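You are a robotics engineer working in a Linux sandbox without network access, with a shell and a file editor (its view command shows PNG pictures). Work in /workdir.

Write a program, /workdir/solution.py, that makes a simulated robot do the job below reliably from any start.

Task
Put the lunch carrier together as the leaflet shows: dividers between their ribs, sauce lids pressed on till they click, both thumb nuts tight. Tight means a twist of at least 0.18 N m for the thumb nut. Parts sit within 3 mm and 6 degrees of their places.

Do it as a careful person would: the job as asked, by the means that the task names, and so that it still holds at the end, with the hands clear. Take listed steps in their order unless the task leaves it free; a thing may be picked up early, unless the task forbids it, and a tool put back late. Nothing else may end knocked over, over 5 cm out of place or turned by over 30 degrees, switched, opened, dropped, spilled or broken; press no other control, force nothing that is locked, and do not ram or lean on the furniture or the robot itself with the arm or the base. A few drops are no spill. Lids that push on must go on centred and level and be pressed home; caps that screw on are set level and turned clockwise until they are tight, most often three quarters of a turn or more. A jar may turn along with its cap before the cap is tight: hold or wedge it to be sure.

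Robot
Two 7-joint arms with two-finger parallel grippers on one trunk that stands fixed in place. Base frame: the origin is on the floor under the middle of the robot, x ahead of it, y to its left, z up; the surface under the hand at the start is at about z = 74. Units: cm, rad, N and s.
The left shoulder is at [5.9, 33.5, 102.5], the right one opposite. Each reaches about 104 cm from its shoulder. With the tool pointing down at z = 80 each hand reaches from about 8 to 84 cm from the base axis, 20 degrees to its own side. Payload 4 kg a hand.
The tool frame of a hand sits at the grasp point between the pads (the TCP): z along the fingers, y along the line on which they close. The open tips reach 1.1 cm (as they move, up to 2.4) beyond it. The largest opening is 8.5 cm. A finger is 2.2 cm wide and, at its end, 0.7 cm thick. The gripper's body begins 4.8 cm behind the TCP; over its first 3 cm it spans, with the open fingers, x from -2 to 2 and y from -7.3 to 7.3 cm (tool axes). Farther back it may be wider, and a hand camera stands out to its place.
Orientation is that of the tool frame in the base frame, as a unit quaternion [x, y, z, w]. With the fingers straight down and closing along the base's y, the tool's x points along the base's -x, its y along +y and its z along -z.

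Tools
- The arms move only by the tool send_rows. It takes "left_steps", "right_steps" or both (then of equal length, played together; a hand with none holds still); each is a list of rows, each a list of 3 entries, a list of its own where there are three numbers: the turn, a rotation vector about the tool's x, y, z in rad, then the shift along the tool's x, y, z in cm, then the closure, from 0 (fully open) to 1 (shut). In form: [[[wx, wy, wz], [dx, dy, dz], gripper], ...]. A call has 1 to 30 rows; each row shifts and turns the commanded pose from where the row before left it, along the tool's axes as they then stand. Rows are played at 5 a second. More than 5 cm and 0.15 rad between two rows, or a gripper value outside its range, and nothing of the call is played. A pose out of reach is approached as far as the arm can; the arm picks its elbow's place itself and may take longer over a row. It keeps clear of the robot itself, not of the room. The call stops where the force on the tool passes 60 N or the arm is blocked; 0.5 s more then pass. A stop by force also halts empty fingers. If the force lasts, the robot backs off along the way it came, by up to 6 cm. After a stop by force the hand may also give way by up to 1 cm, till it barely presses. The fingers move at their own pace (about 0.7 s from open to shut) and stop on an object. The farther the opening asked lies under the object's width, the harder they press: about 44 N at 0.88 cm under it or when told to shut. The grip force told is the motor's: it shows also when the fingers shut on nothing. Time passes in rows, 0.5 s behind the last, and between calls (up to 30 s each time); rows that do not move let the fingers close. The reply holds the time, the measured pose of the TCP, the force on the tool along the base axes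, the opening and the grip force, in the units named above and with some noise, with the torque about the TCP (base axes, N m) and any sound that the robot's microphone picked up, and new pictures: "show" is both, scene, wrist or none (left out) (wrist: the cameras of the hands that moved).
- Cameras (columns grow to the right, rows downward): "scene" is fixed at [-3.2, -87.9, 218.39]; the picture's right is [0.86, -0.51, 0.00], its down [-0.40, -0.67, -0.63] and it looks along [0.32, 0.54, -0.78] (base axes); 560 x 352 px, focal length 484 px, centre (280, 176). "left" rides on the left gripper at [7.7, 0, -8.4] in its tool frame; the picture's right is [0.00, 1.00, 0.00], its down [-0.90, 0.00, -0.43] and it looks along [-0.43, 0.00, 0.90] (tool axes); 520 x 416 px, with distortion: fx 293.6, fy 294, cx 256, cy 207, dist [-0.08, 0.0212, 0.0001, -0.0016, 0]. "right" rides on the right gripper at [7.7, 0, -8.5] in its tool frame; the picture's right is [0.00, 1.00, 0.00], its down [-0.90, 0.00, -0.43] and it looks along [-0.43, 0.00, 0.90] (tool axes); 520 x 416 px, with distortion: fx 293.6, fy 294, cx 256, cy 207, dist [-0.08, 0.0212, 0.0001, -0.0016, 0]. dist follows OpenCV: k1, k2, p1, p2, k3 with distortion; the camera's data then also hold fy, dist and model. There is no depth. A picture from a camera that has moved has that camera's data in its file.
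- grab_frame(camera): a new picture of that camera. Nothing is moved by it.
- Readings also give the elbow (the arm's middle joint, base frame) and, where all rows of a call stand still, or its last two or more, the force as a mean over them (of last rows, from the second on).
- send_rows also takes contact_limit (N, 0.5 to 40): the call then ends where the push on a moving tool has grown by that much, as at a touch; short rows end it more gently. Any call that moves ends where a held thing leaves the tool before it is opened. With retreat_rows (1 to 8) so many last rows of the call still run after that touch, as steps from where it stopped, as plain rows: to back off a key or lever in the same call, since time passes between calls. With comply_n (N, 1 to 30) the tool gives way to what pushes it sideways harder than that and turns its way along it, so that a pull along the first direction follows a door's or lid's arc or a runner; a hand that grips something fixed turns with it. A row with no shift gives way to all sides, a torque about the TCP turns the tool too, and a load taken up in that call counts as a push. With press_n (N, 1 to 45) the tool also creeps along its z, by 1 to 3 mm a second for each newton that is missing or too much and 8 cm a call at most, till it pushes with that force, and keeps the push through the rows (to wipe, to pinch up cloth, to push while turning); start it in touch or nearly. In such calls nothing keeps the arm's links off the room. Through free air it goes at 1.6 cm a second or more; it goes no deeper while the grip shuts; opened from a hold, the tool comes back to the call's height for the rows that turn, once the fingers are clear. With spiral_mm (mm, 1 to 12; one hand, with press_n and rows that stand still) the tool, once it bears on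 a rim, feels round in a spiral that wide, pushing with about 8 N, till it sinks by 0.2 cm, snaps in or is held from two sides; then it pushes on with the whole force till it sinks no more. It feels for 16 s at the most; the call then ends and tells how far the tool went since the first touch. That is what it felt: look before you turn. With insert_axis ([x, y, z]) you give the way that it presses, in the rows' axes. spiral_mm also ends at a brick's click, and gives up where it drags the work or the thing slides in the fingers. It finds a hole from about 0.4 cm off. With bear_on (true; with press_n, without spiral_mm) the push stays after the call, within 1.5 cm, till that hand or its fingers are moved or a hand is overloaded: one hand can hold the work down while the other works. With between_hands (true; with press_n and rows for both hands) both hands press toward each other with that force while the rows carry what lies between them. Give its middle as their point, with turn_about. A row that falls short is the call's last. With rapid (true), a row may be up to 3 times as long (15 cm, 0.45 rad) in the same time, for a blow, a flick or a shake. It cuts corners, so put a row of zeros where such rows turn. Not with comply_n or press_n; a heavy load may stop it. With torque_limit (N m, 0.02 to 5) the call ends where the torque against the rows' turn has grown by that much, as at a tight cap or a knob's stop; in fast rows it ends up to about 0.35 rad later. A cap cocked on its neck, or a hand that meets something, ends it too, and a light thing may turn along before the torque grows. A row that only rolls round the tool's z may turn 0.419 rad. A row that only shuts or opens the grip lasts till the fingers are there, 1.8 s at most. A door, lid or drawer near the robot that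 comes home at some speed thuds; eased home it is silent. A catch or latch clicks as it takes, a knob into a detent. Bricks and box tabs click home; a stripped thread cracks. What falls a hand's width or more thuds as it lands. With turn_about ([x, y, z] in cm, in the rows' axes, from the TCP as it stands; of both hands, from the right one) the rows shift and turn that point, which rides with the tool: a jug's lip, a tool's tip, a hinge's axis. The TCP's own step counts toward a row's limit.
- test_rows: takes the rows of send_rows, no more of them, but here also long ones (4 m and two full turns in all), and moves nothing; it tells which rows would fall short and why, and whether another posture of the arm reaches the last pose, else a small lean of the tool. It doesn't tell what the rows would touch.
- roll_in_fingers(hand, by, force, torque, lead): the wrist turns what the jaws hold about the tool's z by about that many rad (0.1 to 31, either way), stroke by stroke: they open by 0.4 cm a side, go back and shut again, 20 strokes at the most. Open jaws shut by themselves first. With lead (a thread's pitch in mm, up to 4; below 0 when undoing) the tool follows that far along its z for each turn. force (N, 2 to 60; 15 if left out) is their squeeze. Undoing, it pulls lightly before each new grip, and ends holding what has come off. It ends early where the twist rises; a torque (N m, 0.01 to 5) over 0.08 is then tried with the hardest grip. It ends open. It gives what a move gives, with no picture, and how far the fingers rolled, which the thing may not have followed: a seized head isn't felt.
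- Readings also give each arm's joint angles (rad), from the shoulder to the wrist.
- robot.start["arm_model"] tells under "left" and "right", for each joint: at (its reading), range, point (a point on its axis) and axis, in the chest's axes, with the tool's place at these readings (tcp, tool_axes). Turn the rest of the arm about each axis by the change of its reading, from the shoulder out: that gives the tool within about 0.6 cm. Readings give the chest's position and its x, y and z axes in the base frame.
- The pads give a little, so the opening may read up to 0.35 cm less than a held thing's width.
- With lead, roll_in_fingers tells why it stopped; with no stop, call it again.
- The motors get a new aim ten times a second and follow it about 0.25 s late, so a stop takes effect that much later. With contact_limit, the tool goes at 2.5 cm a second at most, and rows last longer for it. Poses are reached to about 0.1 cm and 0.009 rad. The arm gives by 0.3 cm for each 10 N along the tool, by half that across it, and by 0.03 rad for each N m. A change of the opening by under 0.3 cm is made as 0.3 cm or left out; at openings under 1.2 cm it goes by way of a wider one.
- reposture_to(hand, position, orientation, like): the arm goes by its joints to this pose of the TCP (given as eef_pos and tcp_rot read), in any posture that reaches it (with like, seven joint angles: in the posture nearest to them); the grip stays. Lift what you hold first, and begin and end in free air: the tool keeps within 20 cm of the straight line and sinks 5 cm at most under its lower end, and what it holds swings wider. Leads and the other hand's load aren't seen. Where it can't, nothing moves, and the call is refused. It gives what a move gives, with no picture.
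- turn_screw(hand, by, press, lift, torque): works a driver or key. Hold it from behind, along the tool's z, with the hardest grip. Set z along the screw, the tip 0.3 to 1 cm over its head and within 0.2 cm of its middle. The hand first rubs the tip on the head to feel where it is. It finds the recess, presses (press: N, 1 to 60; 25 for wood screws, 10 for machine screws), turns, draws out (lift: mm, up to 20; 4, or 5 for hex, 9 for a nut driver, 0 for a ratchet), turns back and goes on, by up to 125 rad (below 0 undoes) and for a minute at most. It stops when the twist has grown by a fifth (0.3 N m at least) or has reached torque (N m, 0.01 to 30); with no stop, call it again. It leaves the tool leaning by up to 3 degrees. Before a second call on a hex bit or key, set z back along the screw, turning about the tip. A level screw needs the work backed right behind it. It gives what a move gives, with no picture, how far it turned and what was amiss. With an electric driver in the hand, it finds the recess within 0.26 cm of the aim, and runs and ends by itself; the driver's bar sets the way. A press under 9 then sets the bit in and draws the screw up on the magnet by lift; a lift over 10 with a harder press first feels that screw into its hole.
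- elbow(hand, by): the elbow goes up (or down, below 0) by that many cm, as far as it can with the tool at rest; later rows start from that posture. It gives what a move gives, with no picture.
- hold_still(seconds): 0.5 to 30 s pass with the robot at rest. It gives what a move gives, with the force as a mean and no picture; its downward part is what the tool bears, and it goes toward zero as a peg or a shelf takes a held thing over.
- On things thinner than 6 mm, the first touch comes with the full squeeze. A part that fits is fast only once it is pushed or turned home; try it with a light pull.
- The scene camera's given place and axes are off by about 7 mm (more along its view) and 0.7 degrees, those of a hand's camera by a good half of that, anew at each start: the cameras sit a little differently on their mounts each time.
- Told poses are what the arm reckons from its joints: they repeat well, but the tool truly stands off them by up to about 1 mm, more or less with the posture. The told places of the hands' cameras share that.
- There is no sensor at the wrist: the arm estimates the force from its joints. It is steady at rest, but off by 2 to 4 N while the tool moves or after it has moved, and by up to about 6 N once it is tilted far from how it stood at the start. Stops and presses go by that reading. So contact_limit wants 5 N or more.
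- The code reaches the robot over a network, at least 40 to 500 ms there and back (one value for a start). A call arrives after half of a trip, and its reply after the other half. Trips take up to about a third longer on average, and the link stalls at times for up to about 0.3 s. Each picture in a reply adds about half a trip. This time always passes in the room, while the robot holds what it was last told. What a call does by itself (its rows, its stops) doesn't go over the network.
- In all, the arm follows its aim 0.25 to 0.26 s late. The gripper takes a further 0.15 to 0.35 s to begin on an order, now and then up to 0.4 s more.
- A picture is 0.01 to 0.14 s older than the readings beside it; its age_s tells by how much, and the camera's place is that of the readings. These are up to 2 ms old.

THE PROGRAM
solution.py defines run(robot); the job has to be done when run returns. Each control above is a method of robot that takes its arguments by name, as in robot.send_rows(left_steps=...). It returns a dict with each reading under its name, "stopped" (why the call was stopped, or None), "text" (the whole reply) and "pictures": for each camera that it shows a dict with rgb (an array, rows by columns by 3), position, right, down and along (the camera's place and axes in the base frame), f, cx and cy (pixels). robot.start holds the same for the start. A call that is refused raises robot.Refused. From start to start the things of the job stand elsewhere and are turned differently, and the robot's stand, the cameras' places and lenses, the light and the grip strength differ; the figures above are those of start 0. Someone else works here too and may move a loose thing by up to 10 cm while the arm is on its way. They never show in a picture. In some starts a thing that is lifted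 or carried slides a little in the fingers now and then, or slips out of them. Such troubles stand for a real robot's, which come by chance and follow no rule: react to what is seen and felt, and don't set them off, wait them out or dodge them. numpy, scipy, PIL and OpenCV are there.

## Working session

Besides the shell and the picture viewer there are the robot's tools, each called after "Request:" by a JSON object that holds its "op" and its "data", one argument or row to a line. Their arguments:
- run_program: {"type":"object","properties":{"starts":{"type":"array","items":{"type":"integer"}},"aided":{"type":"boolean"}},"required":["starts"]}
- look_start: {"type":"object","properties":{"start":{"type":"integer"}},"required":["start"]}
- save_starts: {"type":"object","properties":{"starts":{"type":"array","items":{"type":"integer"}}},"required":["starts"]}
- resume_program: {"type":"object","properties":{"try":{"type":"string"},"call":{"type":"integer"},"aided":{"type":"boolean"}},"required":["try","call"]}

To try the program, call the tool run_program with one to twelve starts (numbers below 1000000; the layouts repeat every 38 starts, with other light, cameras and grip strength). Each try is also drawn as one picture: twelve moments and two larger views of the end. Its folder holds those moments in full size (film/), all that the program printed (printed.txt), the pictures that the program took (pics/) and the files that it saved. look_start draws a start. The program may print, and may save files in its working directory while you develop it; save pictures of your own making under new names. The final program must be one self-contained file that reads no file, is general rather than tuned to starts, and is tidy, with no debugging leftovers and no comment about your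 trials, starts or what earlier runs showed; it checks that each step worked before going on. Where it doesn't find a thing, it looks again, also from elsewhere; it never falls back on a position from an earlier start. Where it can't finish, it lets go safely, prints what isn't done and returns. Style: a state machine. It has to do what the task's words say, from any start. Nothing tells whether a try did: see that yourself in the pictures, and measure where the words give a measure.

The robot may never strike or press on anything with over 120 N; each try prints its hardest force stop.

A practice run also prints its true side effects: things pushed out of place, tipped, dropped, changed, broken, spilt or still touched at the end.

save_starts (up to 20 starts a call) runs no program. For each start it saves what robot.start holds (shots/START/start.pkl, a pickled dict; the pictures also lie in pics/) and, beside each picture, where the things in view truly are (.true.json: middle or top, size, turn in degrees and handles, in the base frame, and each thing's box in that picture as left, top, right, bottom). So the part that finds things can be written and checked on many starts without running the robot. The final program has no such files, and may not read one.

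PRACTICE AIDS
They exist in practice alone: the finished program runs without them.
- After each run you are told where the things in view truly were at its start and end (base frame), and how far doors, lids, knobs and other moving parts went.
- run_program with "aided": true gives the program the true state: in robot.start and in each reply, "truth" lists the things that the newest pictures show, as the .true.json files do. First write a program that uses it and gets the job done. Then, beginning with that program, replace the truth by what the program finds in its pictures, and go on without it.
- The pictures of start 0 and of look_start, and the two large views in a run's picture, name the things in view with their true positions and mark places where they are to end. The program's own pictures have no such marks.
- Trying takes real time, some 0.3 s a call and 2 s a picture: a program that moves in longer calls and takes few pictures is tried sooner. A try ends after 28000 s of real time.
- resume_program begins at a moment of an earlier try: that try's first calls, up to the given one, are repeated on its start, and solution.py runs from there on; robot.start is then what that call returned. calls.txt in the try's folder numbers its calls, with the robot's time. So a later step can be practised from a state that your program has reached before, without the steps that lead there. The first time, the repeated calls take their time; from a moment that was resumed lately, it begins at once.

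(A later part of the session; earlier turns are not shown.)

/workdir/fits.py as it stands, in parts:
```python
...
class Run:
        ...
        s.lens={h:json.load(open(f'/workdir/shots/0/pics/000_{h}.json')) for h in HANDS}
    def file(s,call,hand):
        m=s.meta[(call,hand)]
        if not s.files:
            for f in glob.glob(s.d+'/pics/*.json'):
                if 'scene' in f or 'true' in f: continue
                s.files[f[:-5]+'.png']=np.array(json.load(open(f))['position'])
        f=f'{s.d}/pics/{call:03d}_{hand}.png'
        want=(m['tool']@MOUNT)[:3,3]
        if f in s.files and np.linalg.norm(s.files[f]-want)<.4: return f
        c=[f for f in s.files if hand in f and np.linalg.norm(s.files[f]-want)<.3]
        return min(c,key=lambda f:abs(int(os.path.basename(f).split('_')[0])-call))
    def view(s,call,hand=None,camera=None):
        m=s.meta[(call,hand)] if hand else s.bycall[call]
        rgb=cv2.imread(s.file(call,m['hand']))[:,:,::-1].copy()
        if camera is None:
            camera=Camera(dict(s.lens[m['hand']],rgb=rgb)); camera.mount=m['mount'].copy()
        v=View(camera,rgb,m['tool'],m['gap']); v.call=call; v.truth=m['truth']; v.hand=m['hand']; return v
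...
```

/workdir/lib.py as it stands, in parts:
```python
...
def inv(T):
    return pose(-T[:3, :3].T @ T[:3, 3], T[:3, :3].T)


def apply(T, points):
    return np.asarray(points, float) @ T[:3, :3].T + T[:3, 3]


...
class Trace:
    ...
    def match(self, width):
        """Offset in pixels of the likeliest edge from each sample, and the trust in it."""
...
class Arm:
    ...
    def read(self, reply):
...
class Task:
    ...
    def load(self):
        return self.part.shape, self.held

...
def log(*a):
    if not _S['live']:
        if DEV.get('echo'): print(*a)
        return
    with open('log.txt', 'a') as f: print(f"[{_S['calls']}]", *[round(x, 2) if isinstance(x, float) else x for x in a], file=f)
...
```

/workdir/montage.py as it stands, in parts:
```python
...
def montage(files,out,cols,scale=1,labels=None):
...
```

View /workdir/v/m.png

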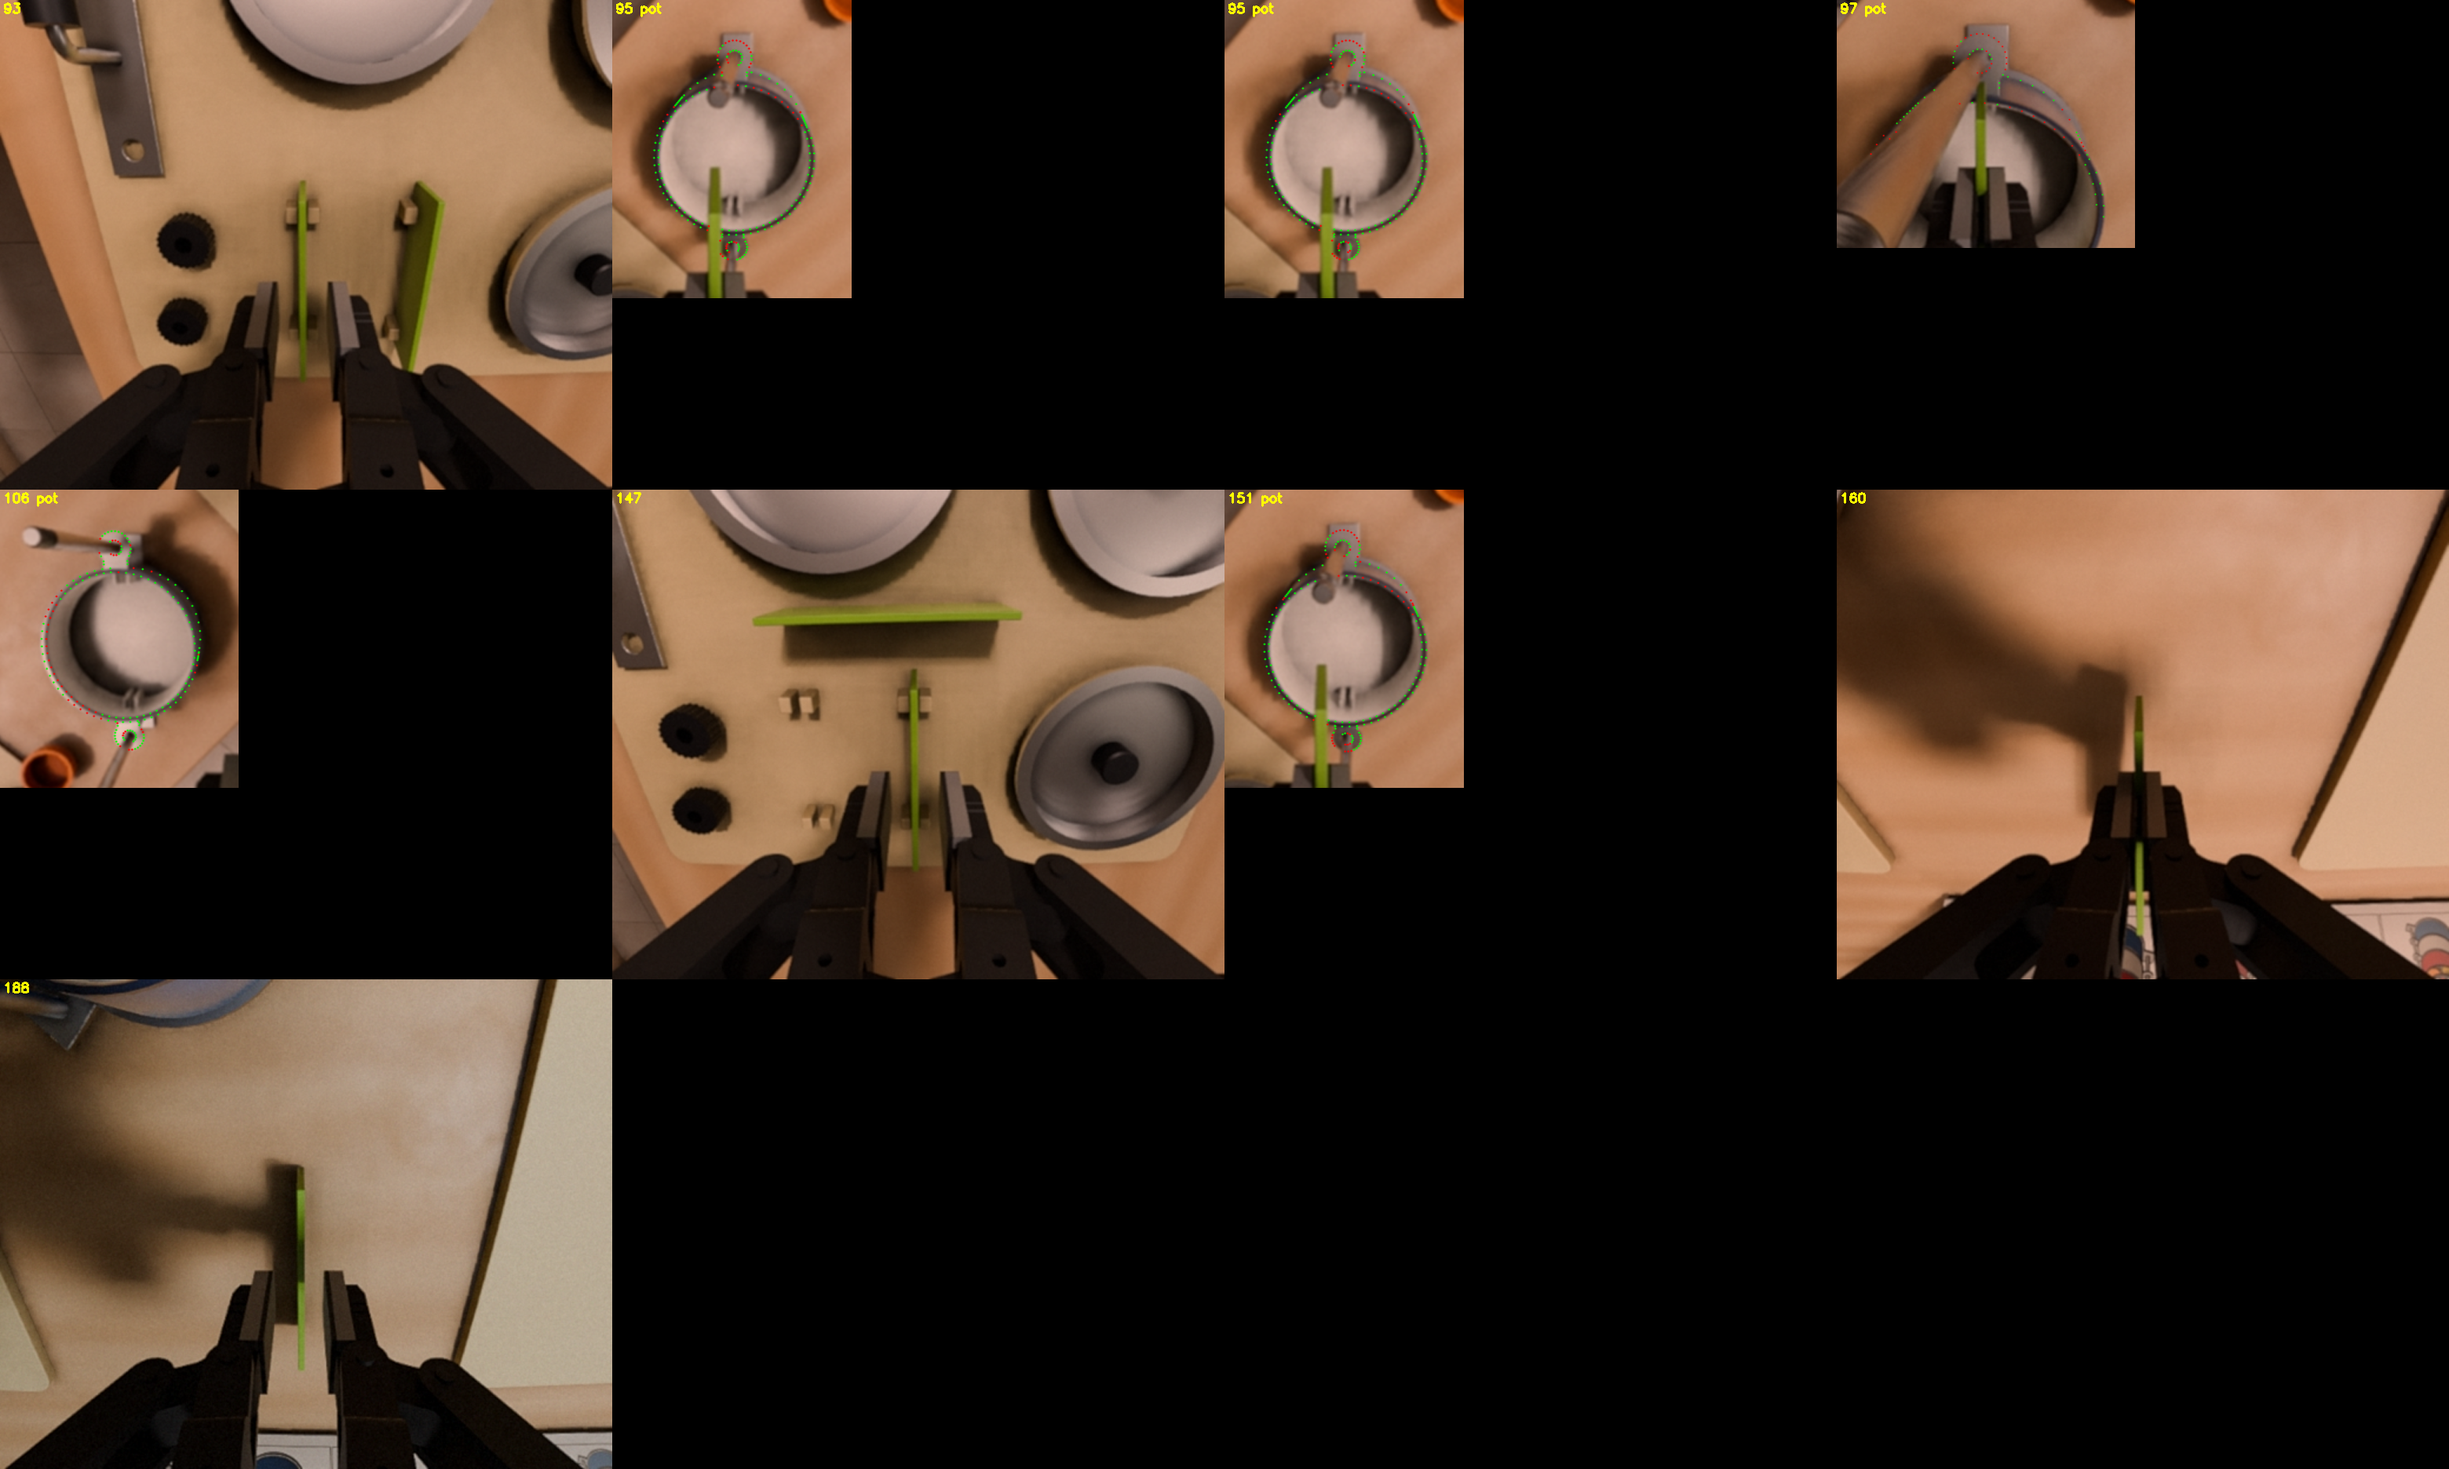

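```bash
cd /workdir; cat src/d_fit.py; cat src/c_edges.py
```

```text
# ---------------------------------------------------------------- fitting shapes to pictures

PIXEL_NOISE = 1.5
FOUND, CLEAR, SEEN, FAINT = 0.42, 0.38, 0.3, 0.19


def traces(views, shape, T, others=(), groups=None):
    found = (Trace(view, shape, T, others, groups) for view in views)
    return [trace for trace in found if len(trace) >= 4]


def grid(reach, step):
    """All shifts within the given reach along x, y and z."""
    axes = [step * np.arange(-round(r / step), round(r / step) + 1) for r in reach]
    return np.stack(np.meshgrid(*axes), -1).reshape(-1, 3)


def search(views, shape, starts, shifts, blur, others=(), groups=None):
    """The pose whose edges agree best with the views, among all shifts of the starting poses."""
    best, best_score = starts[0], -np.inf
    for T in starts:
        seen = traces(views, shape, T, others, groups)
        if seen:
            score = sum(trace.votes(shifts, blur) for trace in seen) / (sum(map(len, seen)) + 20)
            if score.max() > best_score:
                best, best_score = moved(T, shifts[score.argmax()]), score.max()
    return best


class Fit:
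    """A part's pose refined on the views' edges.

    The spread tells how far the pose may be from the prior: sideways, in height, tilt and yaw.
    The support is the share of the visible samples that then lie on an edge.
    """

    def __init__(self, views, shape, T, spread, others=(), groups=None, prior=None, widths=(3, 2, 1.5, 1, 1)):
        prior = T if prior is None else prior
        stiffness = np.array(spread, float)[[0, 0, 1, 2, 2, 3]] ** -2
        for width in np.repeat(widths, 2):
            error = np.hstack([prior[:3, 3] - T[:3, 3], rotvec(prior @ inv(T))])
            normal, pull = np.diag(stiffness), stiffness * error
            trust, names = [np.zeros(0)], [np.zeros(0, str)]
            for trace in traces(views, shape, T, others, groups):
                offset, weight = trace.match(width)
                J = trace.motion(T[:3, 3]) / PIXEL_NOISE
                normal += J.T @ (J * weight[:, None])
                pull += J.T @ (weight * offset) / PIXEL_NOISE
                trust.append(weight)
                names.append(trace.group)
            step = np.linalg.solve(normal, pull)
            T = moved(T, step[:3], step[3:])
        self.T, self.trust, self.names = T, np.concatenate(trust), np.concatenate(names)
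        self.doubt = np.sqrt(np.diag(np.linalg.inv(normal)))

    def support(self, *groups):
        trust = self.trust[np.isin(self.names, groups)] if groups else self.trust
        return float(trust.sum() / (len(trust) + 4))

    def lacks(self, group):
        """True if these edges should be in plain view, and are not there."""
        return (self.names == group).sum() > 15 and self.support(group) < 0.15


def slid(held, x, z, pitch):
    """A part's pose in the hand after a slide and a turn between the pads."""
    return level(x, 0, z + 1.5) @ pose(matrix=rot(Y * pitch)) @ level(z=-1.5) @ held


def find_held(view, kind, held, others):
    """A held part's pose in the hand, or None if the picture doesn't bear out any."""
    shape, spread = SHAPES[kind], (0.15, 0.1, 0.03, 0.03)
    fit = Fit([view], shape, view.tool @ held, spread, others)
    axis = level(*held[:2, 3]) if kind == "pot" else level()
    rolls = np.arange(-24, 24.1, 1.5) if kind in ("pot", "frame") else [0]
    starts = [view.tool @ slid(axis @ level(yaw=roll * DEG) @ inv(axis) @ held, 0, 0, pitch * DEG)
              for pitch in (-8, -4, 0, 4, 8) for roll in rolls]
    shifts = grid((0.2 if kind in ("pot", "cup") else 1.2, 0.1, 1.4), 0.1) @ view.tool[:3, :3].T
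    other = Fit([view], shape, search([view], shape, starts, shifts, 2.0, others), (0.3, 0.3, 0.05, 0.05), others)
    log("     sup", fit.support(), other.support(), len(fit.trust), len(other.trust))  #dbg
    if other.support() > max(fit.support() + 0.07, CLEAR):
        fit = other
    show([view], shape, fit.T, others)  #dbg
    if fit.support() > CLEAR:
        return inv(view.tool) @ fit.T
    return held if len(fit.trust) < 15 or fit.support() > FAINT else None


def find_held_divider(view, held, others):
    """The same for a divider, which the camera sees edge on.

    Its corners show as the two ends of a green streak and as a change of shade along it.
    """
    corners = np.array([(x * (4.87 - 0.13 * (z == 0)), 0, z) for x in (-1, 1) for z in (0, DIVIDER_TOP)])
    pixels = view.project(apply(view.tool @ held, corners))
    column = round(pixels[:, 0].mean())
    band = cv2.blur(view.lab[:, column - 12:column + 13], (3, 1))
    light, red, _ = band[np.arange(len(band)), band[..., 1].argmin(1)].T
    green = -red > 5 + 0.14 * light
    rows = np.flatnonzero(np.convolve(green, np.ones(9), "same") * green > 4.5)
    if len(rows) < 20:
        return None
    ends = np.array([rows[0] - 0.5, rows[-1] + 0.5])
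    tip = apply(view.tool @ held, corners[pixels[:, 1].argmin()] + np.outer((-0.5, 0, 0.5), Y))
    usable = np.array([view.shows(tip, others).all(), True])
    log("     ends", ends - (pixels[:, 1].min(), pixels[:, 1].max()), usable)  #dbg
    if np.abs(ends - (pixels[:, 1].min(), pixels[:, 1].max()))[usable].max() < (2.2 if usable.all() else 5.5):
        return held
    shade = np.abs(np.gradient(light)) * (np.convolve(green, np.ones(9), "same") > 8.5)
    shade = np.minimum(cv2.dilate(shade, np.ones((3, 1))).ravel() / 2.5, 1.0)
    shifts, best = grid((1.6, 0, 1.6), 0.04), (12.0, None)
    for pitch in np.arange(-25, 25.1) * DEG:
        points = apply(slid(held, 0, 0, pitch), corners)
        seen = view.project(apply(view.tool, points + shifts[:, None]))[..., 1]
        inner = seen[:, np.linalg.norm(points - view.camera.mount[:3, 3], axis=1).argmin()]
        cost = ((np.stack([seen.min(1), seen.max(1)], 1) - ends) ** 2).sum(1) + (shifts ** 2).sum(1) / 0.5 \
            + abs(pitch) / (4 * DEG) - 4 * np.interp(inner, np.arange(len(shade)), shade)
        if cost.min() < best[0]:
            best = cost.min(), slid(held, *shifts[cost.argmin(), ::2], pitch)
    return best[1] if usable.all() else None


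def finger_view(views):
    """A view in the tool frame in which the dark open fingers stand out against a bright blur."""
    merged = View(views[0].camera, np.percentile([view.rgb for view in views], 85, axis=0), np.eye(4), views[0].gap)
    merged.fingers = []
    return merged


def calibrate_on_fingers(fingers):
    """Shifts the camera on its tool to where it sees its own fingers.  Returns the support."""
    for reach, step, blur in ((1.5, 0.15, 3.0), (0.4, 0.05, 1.5)):
        T = search([fingers], OPEN_HAND, [np.eye(4)], grid((reach, reach, 1.4 * reach), step), blur)
        fingers.camera.mount = inv(T) @ fingers.camera.mount
    fit = Fit([fingers], OPEN_HAND, np.eye(4), (1, 1, 1e-5, 1e-5))
    fingers.camera.mount = inv(fit.T) @ fingers.camera.mount
    return fit.support()


def calibrate_on_parts(fingers, views, items):
    """Adjusts the camera's mount together with the poses of the (shape, pose) items it has seen."""
    camera, poses = fingers.camera, [T for _, T in items]
    stiffness = np.array([1.0] * 3 + [0.02 ** -2] * 3 + [1, 1, 1, 100, 100, 100] * len(items))
    for width in (3, 3, 2, 2, 1.5, 1.5, 1.2, 1.2):
        normal, pull = np.diag(stiffness), np.zeros(len(stiffness))
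        seen = [(Trace(fingers, OPEN_HAND, np.eye(4)), None, 4.0)]
        for k, (shape, _) in enumerate(items):
            others = [(other, T) for j, ((other, _), T) in enumerate(zip(items, poses))
                      if j != k and apart(T, poses[k]) < 18]
            seen += [(trace, k, 1.0) for trace in traces(views, shape, poses[k], others)]
        for trace, k, share in seen:
            offset, weight = trace.match(width)
            J = np.zeros((len(trace), len(stiffness)))
            J[:, :6] = -trace.motion(trace.view.place[:3, 3]) @ np.kron(np.eye(2), trace.view.tool[:3, :3])
            if k is not None:
                J[:, 6 * k + 6:6 * k + 12] = trace.motion(poses[k][:3, 3])
            normal += J.T @ (J * (share * weight)[:, None])
            pull += J.T @ (share * weight * offset)
        step = np.linalg.solve(normal, pull).reshape(-1, 2, 3)
        camera.mount = moved(camera.mount, *step[0])
        poses = [moved(T, *change) for T, change in zip(poses, step[1:])]


# ---------------------------------------------------------------- pictures and the edges in them

MOUNT = pose((7.68, 0.0, -8.44), np.array([[0.0, -0.9028, -0.43], [1.0, 0.0, 0.0], [0.0, -0.43, 0.9028]]))


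def sample(image, pixel, order=cv2.INTER_LINEAR):
    """The image's values at a two-dimensional array of pixels."""
    pixel = pixel.astype(np.float32)
    return cv2.remap(image, pixel[..., 0], pixel[..., 1], order, borderMode=cv2.BORDER_REPLICATE)


def doubled(normal):
    """The doubled angle of edge normals as vectors, so that opposite normals count alike."""
    return np.stack([normal[..., 0] ** 2 - normal[..., 1] ** 2, 2 * normal[..., 0] * normal[..., 1]], -1)


def edge_field(lab):
    """For each pixel the doubled edge normal, about 1 long on a clear edge and 0 away from edges."""
    gx, gy = (cv2.Scharr(lab, cv2.CV_32F, *order, scale=1 / 32) for order in ((1, 0), (0, 1)))
    field = np.stack([(gx * gx - gy * gy).sum(2), 2 * (gx * gy).sum(2)], -1)
    power = np.linalg.norm(field, axis=2)
    nearby = cv2.dilate(power, np.ones((3, 3), np.uint8))
    return field * (power / (nearby + 4.0) / (nearby + 1e-6))[..., None]


class Camera:
    """A hand camera's lens, and its true place on the tool as far as that is known."""

    def __init__(self, picture):
        self.lens = {key: picture[key] for key in ("f", "fy", "cx", "cy", "dist")}
        self.size = np.array(picture["rgb"].shape[1::-1])
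        self.mount = MOUNT.copy()


class Viewpoint:
    """A hand camera at one pose and opening of its hand, with a list of what that hand holds."""

    def __init__(self, camera, tool, gap, load=()):
        self.camera, self.tool, self.gap, self.load = camera, tool, gap, load
        self.fingers = finger_boxes(gap)

    @property
    def place(self):
        return self.tool @ self.camera.mount

    def project(self, points):
        """Pixels of points given in the base frame; points behind the camera land far outside."""
        p = self.camera.lens
        local = apply(inv(self.place), points)
        depth = np.maximum(local[..., 2], 1e-3)
        x, y = np.clip(local[..., 0] / depth, -3, 3), np.clip(local[..., 1] / depth, -3, 3)
        k1, k2, p1, p2, _ = p["dist"]
        r2 = x * x + y * y
        bend = 1 + k1 * r2 + k2 * r2 * r2
        u = p["f"] * (x * bend + 2 * p1 * x * y + p2 * (r2 + 2 * x * x)) + p["cx"]
        v = p["fy"] * (y * bend + 2 * p2 * x * y + p1 * (r2 + 2 * y * y)) + p["cy"]
        return np.stack([u, v], -1)

    def shows(self, points, others=()):
        """Which points are inside the picture and behind neither the fingers nor other parts."""
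        pixel = self.project(points)
        seen = ((pixel > 3) & (pixel < self.camera.size - 4)).all(-1)
        seen &= ~hidden(apply(inv(self.tool), points), self.camera.mount[:3, 3], self.fingers)
        for shape, place in [*others, *self.load]:
            back = inv(place)
            seen &= ~hidden(apply(back, points), apply(back, self.place[:3, 3]), shape.solids)
        return seen


class View(Viewpoint):
    """A viewpoint with its picture."""

    def __init__(self, camera, rgb, tool, gap):
        super().__init__(camera, tool, gap)
        self.rgb = rgb
        smooth = cv2.GaussianBlur(rgb.astype(np.float32) / 255, (0, 0), 0.6)
        self.lab = cv2.cvtColor(smooth, cv2.COLOR_RGB2Lab)
        self.fields = {}

    def field(self, blur):
        if blur not in self.fields:
            self.fields[blur] = cv2.GaussianBlur(edge_field(self.lab), (0, 0), blur) * (0.5 + 1.2 * blur)
        return self.fields[blur]


def view_of(camera, picture, tcp, gap):
    """The camera's told axes give the tool's turn more finely than the readings do."""
    axes = np.stack([picture["right"], picture["down"], picture["along"]], 1)
    turn = Rotation.from_matrix(axes @ MOUNT[:3, :3].T).as_matrix()
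    return View(camera, picture["rgb"], pose(tcp, turn), gap)


def outline(shape, eye):
    """The samples' places, outward sides and visibility from the eye, all in the part's frame."""
    sight = shape.point - eye
    across = sight - shape.tangent * (sight * shape.tangent).sum(1, keepdims=True)
    distance = np.maximum(np.linalg.norm(across, axis=1), 1e-6)
    ratio = np.clip(shape.beside / distance, -1, 1)
    side = np.cross(shape.tangent, across) / distance[:, None]
    shift = side * np.sqrt(1 - ratio ** 2)[:, None] - across * (ratio / distance)[:, None]
    point = shape.point + shape.beside[:, None] * shift
    round_bar = shape.beside != 0
    faces_a, faces_b = (sight * shape.face_a).sum(1) < 0, (sight * shape.face_b).sum(1) < 0
    visible = np.where(round_bar, np.abs(ratio) < 0.95, faces_a | faces_b)
    visible &= round_bar | ~shape.border | (faces_a != faces_b)
    out = np.where(round_bar[:, None], shift * np.sign(shape.beside)[:, None],
                   np.where((faces_b & ~faces_a)[:, None], shape.face_a, shape.out))
    return point, out, visible & ~hidden(point, eye, shape.solids)


class Trace:
    """Where the visible edges of a part at pose T should run in one view."""
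    STEP = 0.5

    def __init__(self, view, shape, T, others=(), groups=None):
        point, out, visible = outline(shape, apply(inv(T), view.place[:3, 3]))
        if groups:
            visible &= np.isin(np.array(shape.groups)[shape.group], groups)
        world = apply(T, point)
        visible &= view.shows(world, others)
        pixel = view.project(world + np.vstack([np.zeros(3), 0.01 * np.eye(3)])[:, None])
        flow = np.moveaxis(pixel[1:] - pixel[0], 0, 1) / 0.01
        along = np.einsum("nk,nkd->nd", shape.tangent @ T[:3, :3].T, flow)
        visible &= np.linalg.norm(along, axis=1) > 1.5
        self.view, self.world, self.pixel, self.flow = view, world[visible], pixel[0][visible], flow[visible]
        self.along, self.bright = unit(along[visible]), shape.bright[visible]
        self.group = np.array(shape.groups)[shape.group[visible]]
        normal = self.along[:, ::-1] * (1, -1)
        # Pixels across the edge for each cm that the sample moves along the base axes.
        slope = np.einsum("nkd,nd->nk", self.flow, normal)
        flip = np.where((slope * (out[visible] @ T[:3, :3].T)).sum(1) < 0, -1.0, 1.0)[:, None]
        self.normal, self.slope = normal * flip, slope * flip

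    def __len__(self):
        return len(self.pixel)

    def votes(self, shifts, blur):
        """For each shift of the part, how many samples then lie on an edge of their direction."""
        pixel = self.pixel + np.einsum("sk,nkd->snd", shifts, self.flow)
        agreement = (sample(self.view.field(blur), pixel) * doubled(self.normal)).sum(2)
        return np.clip(agreement, -0.2, 1.0).sum(1)

    def match(self, width):
        """Offset in pixels of the likeliest edge from each sample, and the trust in it."""
        offsets = np.arange(-2.5 * width - 1.5, 2.5 * width + 1.6, self.STEP)
        line = self.pixel[:, None] + offsets[None, :, None] * self.normal[:, None]
        left, middle, right = (sample(self.view.lab, line + k * self.along[:, None], cv2.INTER_CUBIC)
                               for k in (-1, 0, 1))
        mean, offsets = (left + middle + right) / 3, offsets[1:-1]
        change = mean[:, 2:] - mean[:, :-2]
        bright = self.bright[:, None]
        s = np.where(bright != 0, change[..., 0] * bright, np.linalg.norm(change, axis=2))
        s = np.maximum(s - np.linalg.norm(right - left, axis=2)[:, 1:-1] / 4, 0.0)
        peak = np.zeros(s.shape, bool)
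        peak[:, 1:-1] = (s[:, 1:-1] >= s[:, :-2]) & (s[:, 1:-1] > s[:, 2:])
        merit = peak * s / (s + 6) * np.exp(-0.5 * (offsets / width) ** 2)
        best, row = np.clip(merit.argmax(1), 1, s.shape[1] - 2), np.arange(len(s))
        a, b, c = s[row, best - 1], s[row, best], s[row, best + 1]
        offset = offsets[best] + self.STEP * np.clip(0.5 * (a - c) / np.minimum(a - 2 * b + c, -1e-6), -1, 1)
        return offset, peak[row, best] * b * b / (b * b + 9) / (1 + (offset / (0.9 * width)) ** 2) ** 2

    def motion(self, centre):
        """Pixels across the edges for a shift of the part, and for a turn about the centre."""
        return np.hstack([self.slope, np.cross(self.world - centre, self.slope)])
```

```bash
cd /workdir; ls runs/026_start56/pics | grep -v json | tr '\n' ' ' | cut -c1-1200; echo; python - <<'E'
from fits import *
r=Run('026_start56'); print([(k[0],k[1][0]) for k in r.meta])
E
cat runs/026_start56/pics/050_*.json 2>/dev/null | head -c 900; grep -n "divider" src/b_shapes.py; sed -n '/^def make_divider/,/^$/p' src/b_shapes.py
```

```text
000_left.png 000_right.png 000_scene.png 012_left.png 015_left.png 018_left.png 020_left.png 023_left.png 028_right.png 031_right.png 034_right.png 036_right.png 043_left.png 045_left.png 050_left.png 055_left.png 058_left.png 066_left.png 069_left.png 072_left.png 074_left.png 076_left.png 081_left.png 084_left.png 086_left.png 100_left.png 104_left.png 108_right.png 110_right.png 112_right.png 117_right.png 120_right.png 122_right.png 132_right.png 135_right.png 139_right.png 141_right.png 156_right.png 162_right.png 166_right.png 168_right.png 170_right.png 174_right.png 178_right.png 182_right.png 193_right.png 199_right.png 202_right.png 206_left.png 208_left.png 210_left.png 212_left.png 219_left.png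 223_left.png 

[(10, 'l'), (12, 'l'), (14, 'l'), (16, 'l'), (18, 'l'), (22, 'r'), (24, 'r'), (26, 'r'), (28, 'r'), (32, 'l'), (34, 'l'), (38, 'l'), (42, 'l'), (44, 'l'), (50, 'l'), (53, 'l'), (55, 'l'), (57, 'l'), (59, 'l'), (63, 'l'), (65, 'l'), (67, 'l'), (79, 'l'), (82, 'l'), (85, 'r'), (87, 'r'), (89, 'r'), (93, 'r'), (95, 'r'), (97, 'r'), (106, 'r'), (108, 'r'), (112, 'r'), (114, 'r'), (127, 'r'), (133, 'r'), (136, 'r'), (138, 'r'), (140, 'r'), (143, 'r'), (147, 'r'), (151, 'r'), (160, 'r'), (166, 'r'), (169, 'r'), (172, 'l'), (174, 'l'), (176, 'l'), (178, 'l'), (184, 'l'), (188, 'l')]
{"position": [59.85, 4.98, 105.37], "right": [-0.9167, 0.3994, -0.0016], "down": [0.3609, 0.8299, 0.4254], "along": [0.1712, 0.3895, -0.905], "f": 293.6, "cx": 256.0, "cy": 207.0, "fy": 294.0, "dist": [-0.08, 0.0212, 0.0001, -0.0016, 0], "model": "radial", "age_s": 0.023}161:def divider_shape():
187:              cap=cap_shape(), nut=nut_shape(), divider=divider_shape())
```

```bash
cd /workdir; sed -n 155,178p src/b_shapes.py; python - <<'E'
import re
s=open('fits.py').read()
old=s[s.index("    def file(s,call,hand):"):s.index("    def view(")]
new='''    def file(s,call,hand):
        if not s.files:
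            fs=sorted((int(os.path.basename(f).split('_')[0]),f) for f in glob.glob(s.d+'/pics/*.png') if 'scene' not in f and not os.path.basename(f).startswith('000'))
            assert len(fs)>=len(s.meta),(len(fs),len(s.meta))
            s.files={k:f[1] for k,f in zip(s.meta,fs)}
        return s.files[(call,hand)]
'''
open('fits.py','w').write(s.replace(old,new))
E
cat > t30.py <<'E'
# dataset of held-divider views
from fits import *
import re
out=[]
for d in sorted(glob.glob('/workdir/runs/02[46]_start*')):
    if not os.path.exists(d+'/log.txt'): continue
    r=Run(os.path.basename(d)); L=open(d+'/log.txt').read().splitlines()
    cks=sorted(int(f.split('_')[-1][:-3]) for f in glob.glob(d+'/ck_*.pk'))
    for l in L:
        m=re.match(r'\[(\d+)\] +ends (.*)',l)
        if m:
            c=int(m.group(1)); mm=r.bycall[c]
            tr=[x for x in mm['truth'] or [] if 'divider' in x['name']]
            tr=min(tr,key=lambda x:np.linalg.norm(np.array(x['centre'])-mm['tool'][:3,3])) if tr else None
            out.append(dict(run=os.path.basename(d),call=c,file=r.file(c,mm['hand']),meta=mm,truth=tr,line=m.group(2)))
pickle.dump(out,open('div.pkl','wb')); print(len(out))
for o in out:
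    t=o['truth']; loc=apply(inv(o['meta']['tool']),np.array(t['centre'])) if t else None
    e=np.array([float(x) for x in re.findall(r'-?\d+\.?\d*',o['line'])[:2]])
    if np.abs(e).max()>2.2: print(o['run'],o['call'],o['line'],loc,t and t['tilt'])
E
OMP_NUM_THREADS=1 python t30.py
```

```text
    s.circle("wall", 1.25, 0.54, 32, foot=True, border=True)
    s.bar("wall", (0, 0, 0.55), (0, 0, 1.5), 1.25, 5)
    s.solids += [("disc", 0.0, 1.15, 1.5), ("wall", 0.0, 1.15, 0.55, 1.5)]
    return s.done(np.vstack([ring(0.85, NUT_TOP), ring(1.26, 1.0)]))


def divider_shape():
    s = Shape()
    for side in (-1, 1):
        y, x = side * 0.145, side * 4.87
        s.line("top", (-4.87, y, DIVIDER_TOP), (4.87, y, DIVIDER_TOP), 20, UP, side * Y)
        s.line("foot", (-4.87, y, 0), (4.87, y, 0), 14, -UP, side * Y)
        s.line("end", (x, -0.145, DIVIDER_TOP), (x, 0.145, DIVIDER_TOP), 2, UP, side * X)
        for face in (-1, 1):
            s.line("end", (x, face * 0.145, 0.1), (x, face * 0.145, DIVIDER_TOP), 7, side * X, face * Y)
    s.solids.append(("box", (-4.8, -0.1, 0.05), (4.8, 0.1, 3.3)))
    return s.done(np.array([(x, y, z) for x in np.arange(-4, 4.1) for y in (-0.145, 0.145) for z in (1.9, 2.8)]))


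def open_hand_shape():
    """The edges of the open hand that its own camera sees against the room, in the tool frame."""
    s = Shape()
    for side in (-1, 1):
        y = side * 4.275
160
024_start12 125 [ 7.44 -0.25] [False  True] [-1.356  0.078  2.456] 5
024_start12 204 [122.26  -7.09] [False  True] [-1.398  0.028  2.407] 3
024_start12 208 [-0.74 -9.09] [ True  True] [-1.426  0.014  2.367] 3
024_start12 210 [120.78   1.77] [False  True] [-1.428  0.012  2.383] 1
024_start13 99 [8.41 0.33] [False  True] [-1.532 -0.023  2.487] 4
024_start13 179 [138.16   2.01] [False  True] [-1.459 -0.098  2.079] 0
024_start16 135 [6.71 0.7 ] [False  True] [-1.496  0.008  2.438] 4
024_start16 217 [138.88   1.53] [False  True] [-1.483  0.001  2.046] 0
024_start17 95 [ 6.63 -0.5 ] [False  True] [-1.362 -0.013  2.588] 5
024_start17 172 [129.23  -0.1 ] [False  True] [-1.555 -0.062  2.085] 0
024_start19 119 [8.97 1.14] [False  True] [-1.484 -0.01   2.434] 4
024_start19 202 [127.05   1.15] [False  True] [-1.575  0.023  2.091] 1
024_start21 94 [10.35  0.94] [False  True] [-1.501  0.039  2.529] 5
024_start21 177 [137.14   2.03] [False  True] [-1.546  0.022  2.108] 1
024_start23 140 [3.62 0.88] [False  True] [-1.407  0.048  2.405] 4
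024_start23 224 [123.21   2.2 ] [False  True] [-1.567  0.025  2.167] 0
024_start24 117 [ 5.71 -1.16] [False  True] [-1.404 -0.038  2.515] 5
024_start24 200 [131.54   1.09] [False  True] [-1.444 -0.039  2.094] 0
024_start25 119 [5.12 0.8 ] [False  True] [-1.351 -0.009  2.537] 5
024_start25 204 [132.8    1.34] [False  True] [-1.546  0.027  2.067] 0
024_start27 98 [-1.2 -2.3] [ True  True] [-1.542  0.019  2.482] 0
024_start27 121 [4.09 0.66] [False  True] [-1.5   -0.008  2.372] 5
024_start28 97 [4.29 0.02] [False  True] [-1.451 -0.051  2.489] 5
024_start28 181 [129.47   1.42] [False  True] [-1.555 -0.014  2.131] 0
024_start9 162 [5.12 1.75] [False  True] [-1.536 -0.007  2.34 ] 5
024_start9 244 [1.25 2.85] [ True  True] [-1.614 -0.013  1.964] 0
024_start9 246 [152.25   3.85] [False  True] [-1.536  0.028  1.958] 0
024_start9 250 [0.25 2.85] [ True  True] [-1.607  0.025  1.946] 0
024_start9 252 [151.25   4.85] [False  True] [-1.506  0.014  1.925] 1
024_start9 256 [0.25 2.85] [ True  True] [-1.543  0.027  2.018] 0
024_start9 258 [152.25   3.85] [False  True] [-1.512  0.034  2.026] 0
024_start9 262 [1.25 2.85] [ True  True] [-1.53  -0.04   2.018] 0
024_start9 264 [153.25   3.85] [False  True] [-1.607  0.012  2.018] 0
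024_start9 268 [2.25 2.85] [ True  True] [-1.599 -0.016  2.014] 0
024_start9 291 [151.1    2.06] [False  True] [-1.542  0.062  1.949] 0
026_start42 96 [2.81 1.18] [False  True] [-1.52  -0.004  2.511] 5
026_start42 177 [128.79   1.98] [False  True] [-1.401 -0.037  2.089] 0
026_start44 124 [ 7.21 -0.02] [False  True] [-1.487 -0.097  2.419] 5
026_start44 201 [128.19   1.41] [False  True] [-1.597 -0.043  2.131] 0
026_start46 128 [ 4.13 -0.76] [ True  True] [-1.483  0.046  2.494] 5
026_start46 209 [ 3.34 -0.03] [ True  True] [-1.523  0.02   2.123] 0
026_start46 211 [125.34   1.97] [False  True] [-1.534 -0.009  2.066] 0
026_start49 114 [6.21 1.  ] [False  True] [-1.528 -0.017  2.544] 4
026_start49 203 [133.91   0.62] [False  True] [-1.506  0.066  2.102] 1
026_start53 242 [126.34   1.  ] [False  True] [-1.52   0.025  2.116] 0
026_start56 93 [ 6.14 -9.25] [ True  True] [-1.566  0.056  2.423] 0
026_start56 95 [9.37 6.49] [ True  True] [-1.591  0.009  2.398] 4
026_start56 97 [-2.62  1.04] [False  True] [-1.6    0.017  2.369] 10
026_start56 106 [12.38  3.04] [ True  True] [-1.395  0.011  2.434] 10
026_start56 108 [-24.99 -30.06] [False  True] [-1.164  0.018  2.744] 24
026_start56 112 [-23.99 -36.06] [ True  True] [-1.176  0.048  2.773] 23
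026_start56 114 [118.82   3.97] [False  True] [-1.157  0.022  2.765] 13
026_start56 127 [-1.18  2.97] [ True  True] [-1.317  0.114  2.794] 12
026_start56 147 [-67.64  -3.43] [ True  True] [-1.663  0.061  2.408] 0
026_start56 151 [24.36 -1.43] [ True  True] [-1.613 -0.025  2.428] 4
026_start56 160 [7.15 0.59] [ True  True] [-1.656 -0.042  2.382] 12
026_start56 188 [28.88  1.29] [ True  True] [-1.395  0.001  2.417] 0
026_start58 117 [2.47 0.42] [False  True] [-1.506 -0.025  2.535] 4
026_start58 213 [-0.1   2.42] [ True  True] [-1.527  0.046  2.04 ] 0
026_start58 217 [125.9    1.42] [False  True] [-1.528 -0.003  2.07 ] 0
026_start60 96 [ 2.34 -1.59] [ True  True] [-1.572 -0.025  2.516] 5
026_start60 98 [ 5.34 -0.59] [False  True] [-1.532  0.012  2.476] 5
026_start60 183 [139.62   0.28] [False  True] [-1.521  0.007  2.05 ] 0
026_start64 96 [3.4  1.01] [False  True] [-1.583 -0.086  2.457] 4
026_start64 182 [129.4    0.72] [False  True] [-1.443 -0.014  2.015] 0
026_start67 114 [4.5  0.64] [False  True] [-1.591  0.078  2.574] 4
026_start67 198 [135.92   0.81] [False  True] [-1.47   0.025  2.191] 0
026_start72 159 [6.13 0.85] [False  True] [-1.55   0.083  2.416] 4
026_start72 253 [2.21 1.37] [ True  True] [-1.508  0.042  2.129] 0
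026_start72 257 [157.21   0.37] [False  True] [-1.54   0.068  2.176] 0
026_start73 112 [9.51 1.9 ] [False  True] [-1.496 -0.041  2.451] 5
026_start73 200 [ 8.65 -0.41] [False  True] [-1.522 -0.052  2.172] 5
```

```bash
cd /workdir; cat > t31.py <<'E'
from fits import *
D=pickle.load(open('div.pkl','rb'))
want=sys.argv[1:]; ims=[];lab=[]
for w in want:
    run,call=w.split(':')
    o=[o for o in D if o['run'].startswith(run) and o['run'][len(run):len(run)+1] in ('','_') and o['call']==int(call)][0]
    im=cv2.imread(o['file'])[110:416,206:306]
    ims.append(cv2.resize(im,None,fx=2,fy=2,interpolation=cv2.INTER_CUBIC)); lab.append(w[2:].replace('start',''))
montage(ims,'/workdir/v/m.png',10,1,lab)
E
python t31.py 026_start56:93 026_start56:95 026_start56:147 026_start56:151 026_start56:188 024_start12:204 024_start12:208 024_start9:244 026_start46:128 026_start46:209
```

```text
(no output)
```

View /workdir/v/m.png

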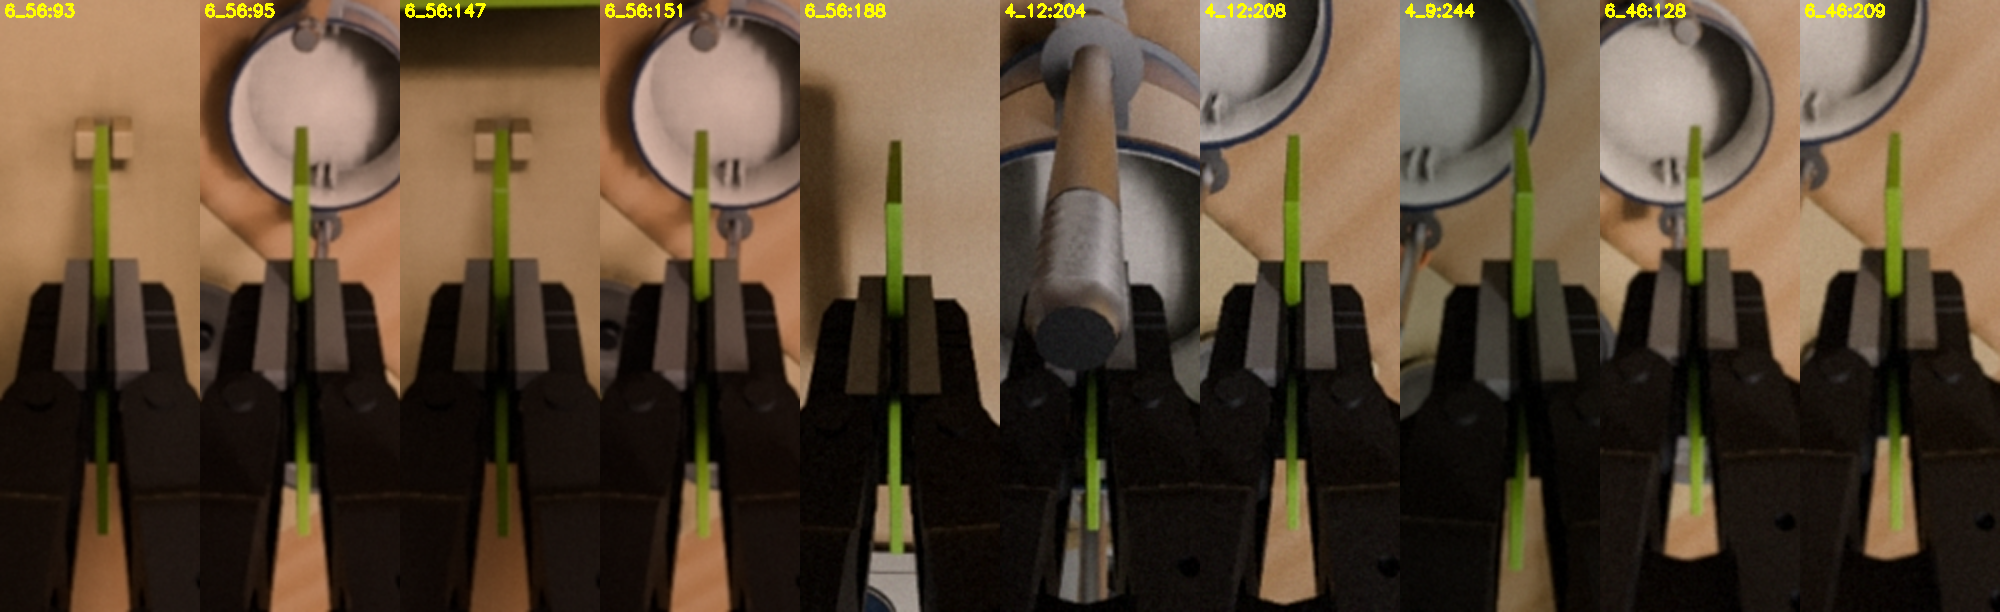

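```bash
cd /workdir; python - <<'E'
import glob,re,os
import numpy as np
for d in sorted(glob.glob('runs/0[12]*_start*')):
    if not os.path.exists(d+'/log.txt') or int(d[5:8])<16: continue
    for l in open(d+'/log.txt'):
        m=re.match(r'\[(\d+)\] +held (.*?) \[(.*?)\] \[(.*?)\]',l)
        if m and 'divider' not in l:
            t=np.array(m.group(3).split(),float); r=np.array(m.group(4).split(),float)
            if np.abs(t).max()>.3: print(d[5:],l.strip())
        if 'slipped' in l and 'SETBACK' in l: print(d[5:],l.strip())
E
```

```text
016_start3 [186] SETBACK it slipped out of the fingers
016_start3 [339]   held orange cup [ 0.21 -0.08 -0.64] [-0.95 -3.53 -0.1 ] 0.6
016_start3 [350]   held orange cup [-0.23  0.04  0.47] [1.11 0.27 0.12] 0.64
016_start35 [235] SETBACK it slipped out of the fingers
016_start35 [284]   held red pot [-0.02  0.01  0.37] [-0.39 -0.35 -0.05] 0.44
016_start35 [402] SETBACK it slipped out of the fingers
021_start7 [581] SETBACK it slipped out of the fingers
021_start7 [601] SETBACK it slipped out of the fingers
021_start7 [623] SETBACK it slipped out of the fingers
021_start7 [637] SETBACK it slipped out of the fingers
024_start16 [111] SETBACK it slipped out of the fingers
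024_start16 [384] SETBACK it slipped out of the fingers
024_start17 [63]   held blue pot [-0.07  0.01  0.34] [-0.26  0.    2.99] 0.43
024_start17 [423]   held bar [-0.09 -0.03  0.54] [ 0.49  3.22 -0.32] 1.55
024_start21 [244]   held red pot [-0.1  -0.01  0.5 ] [-0.   -0.91  0.98] 0.44
024_start21 [267] SETBACK it slipped out of the fingers
024_start21 [434] SETBACK it slipped out of the fingers
024_start24 [336]   held yellow cap [-0.05  0.    0.4 ] [-0.15 -0.21 -0.  ] 4.11
024_start27 [99] SETBACK it slipped out of the fingers
024_start28 [42]   held frame [-0.43 -0.01  0.14] [ 0.02 -0.77  1.46] 0.79
026_start44 [436]   held bar [ 0.07 -0.02  0.51] [ 0.09  3.02 -0.22] 1.56
026_start46 [452]   held bar [0.04 0.03 0.61] [ 0.13  3.77 -0.46] 1.56
026_start49 [429] SETBACK it slipped out of the fingers
026_start60 [156]   held white pot [0.01 0.02 0.46] [-0.06  0.08 -0.41] 0.44
026_start67 [63]   held frame [-0.32 -0.04 -0.01] [ 0.21 -0.45  1.23] 0.8
026_start72 [64] SETBACK it slipped out of the fingers
026_start72 [106]   held frame [0.33 0.03 0.16] [-0.23  0.45  1.62] 0.81
026_start72 [128]   held blue pot [ 0.03 -0.01  0.31] [-0.15 -0.49 -2.74] 0.44
```

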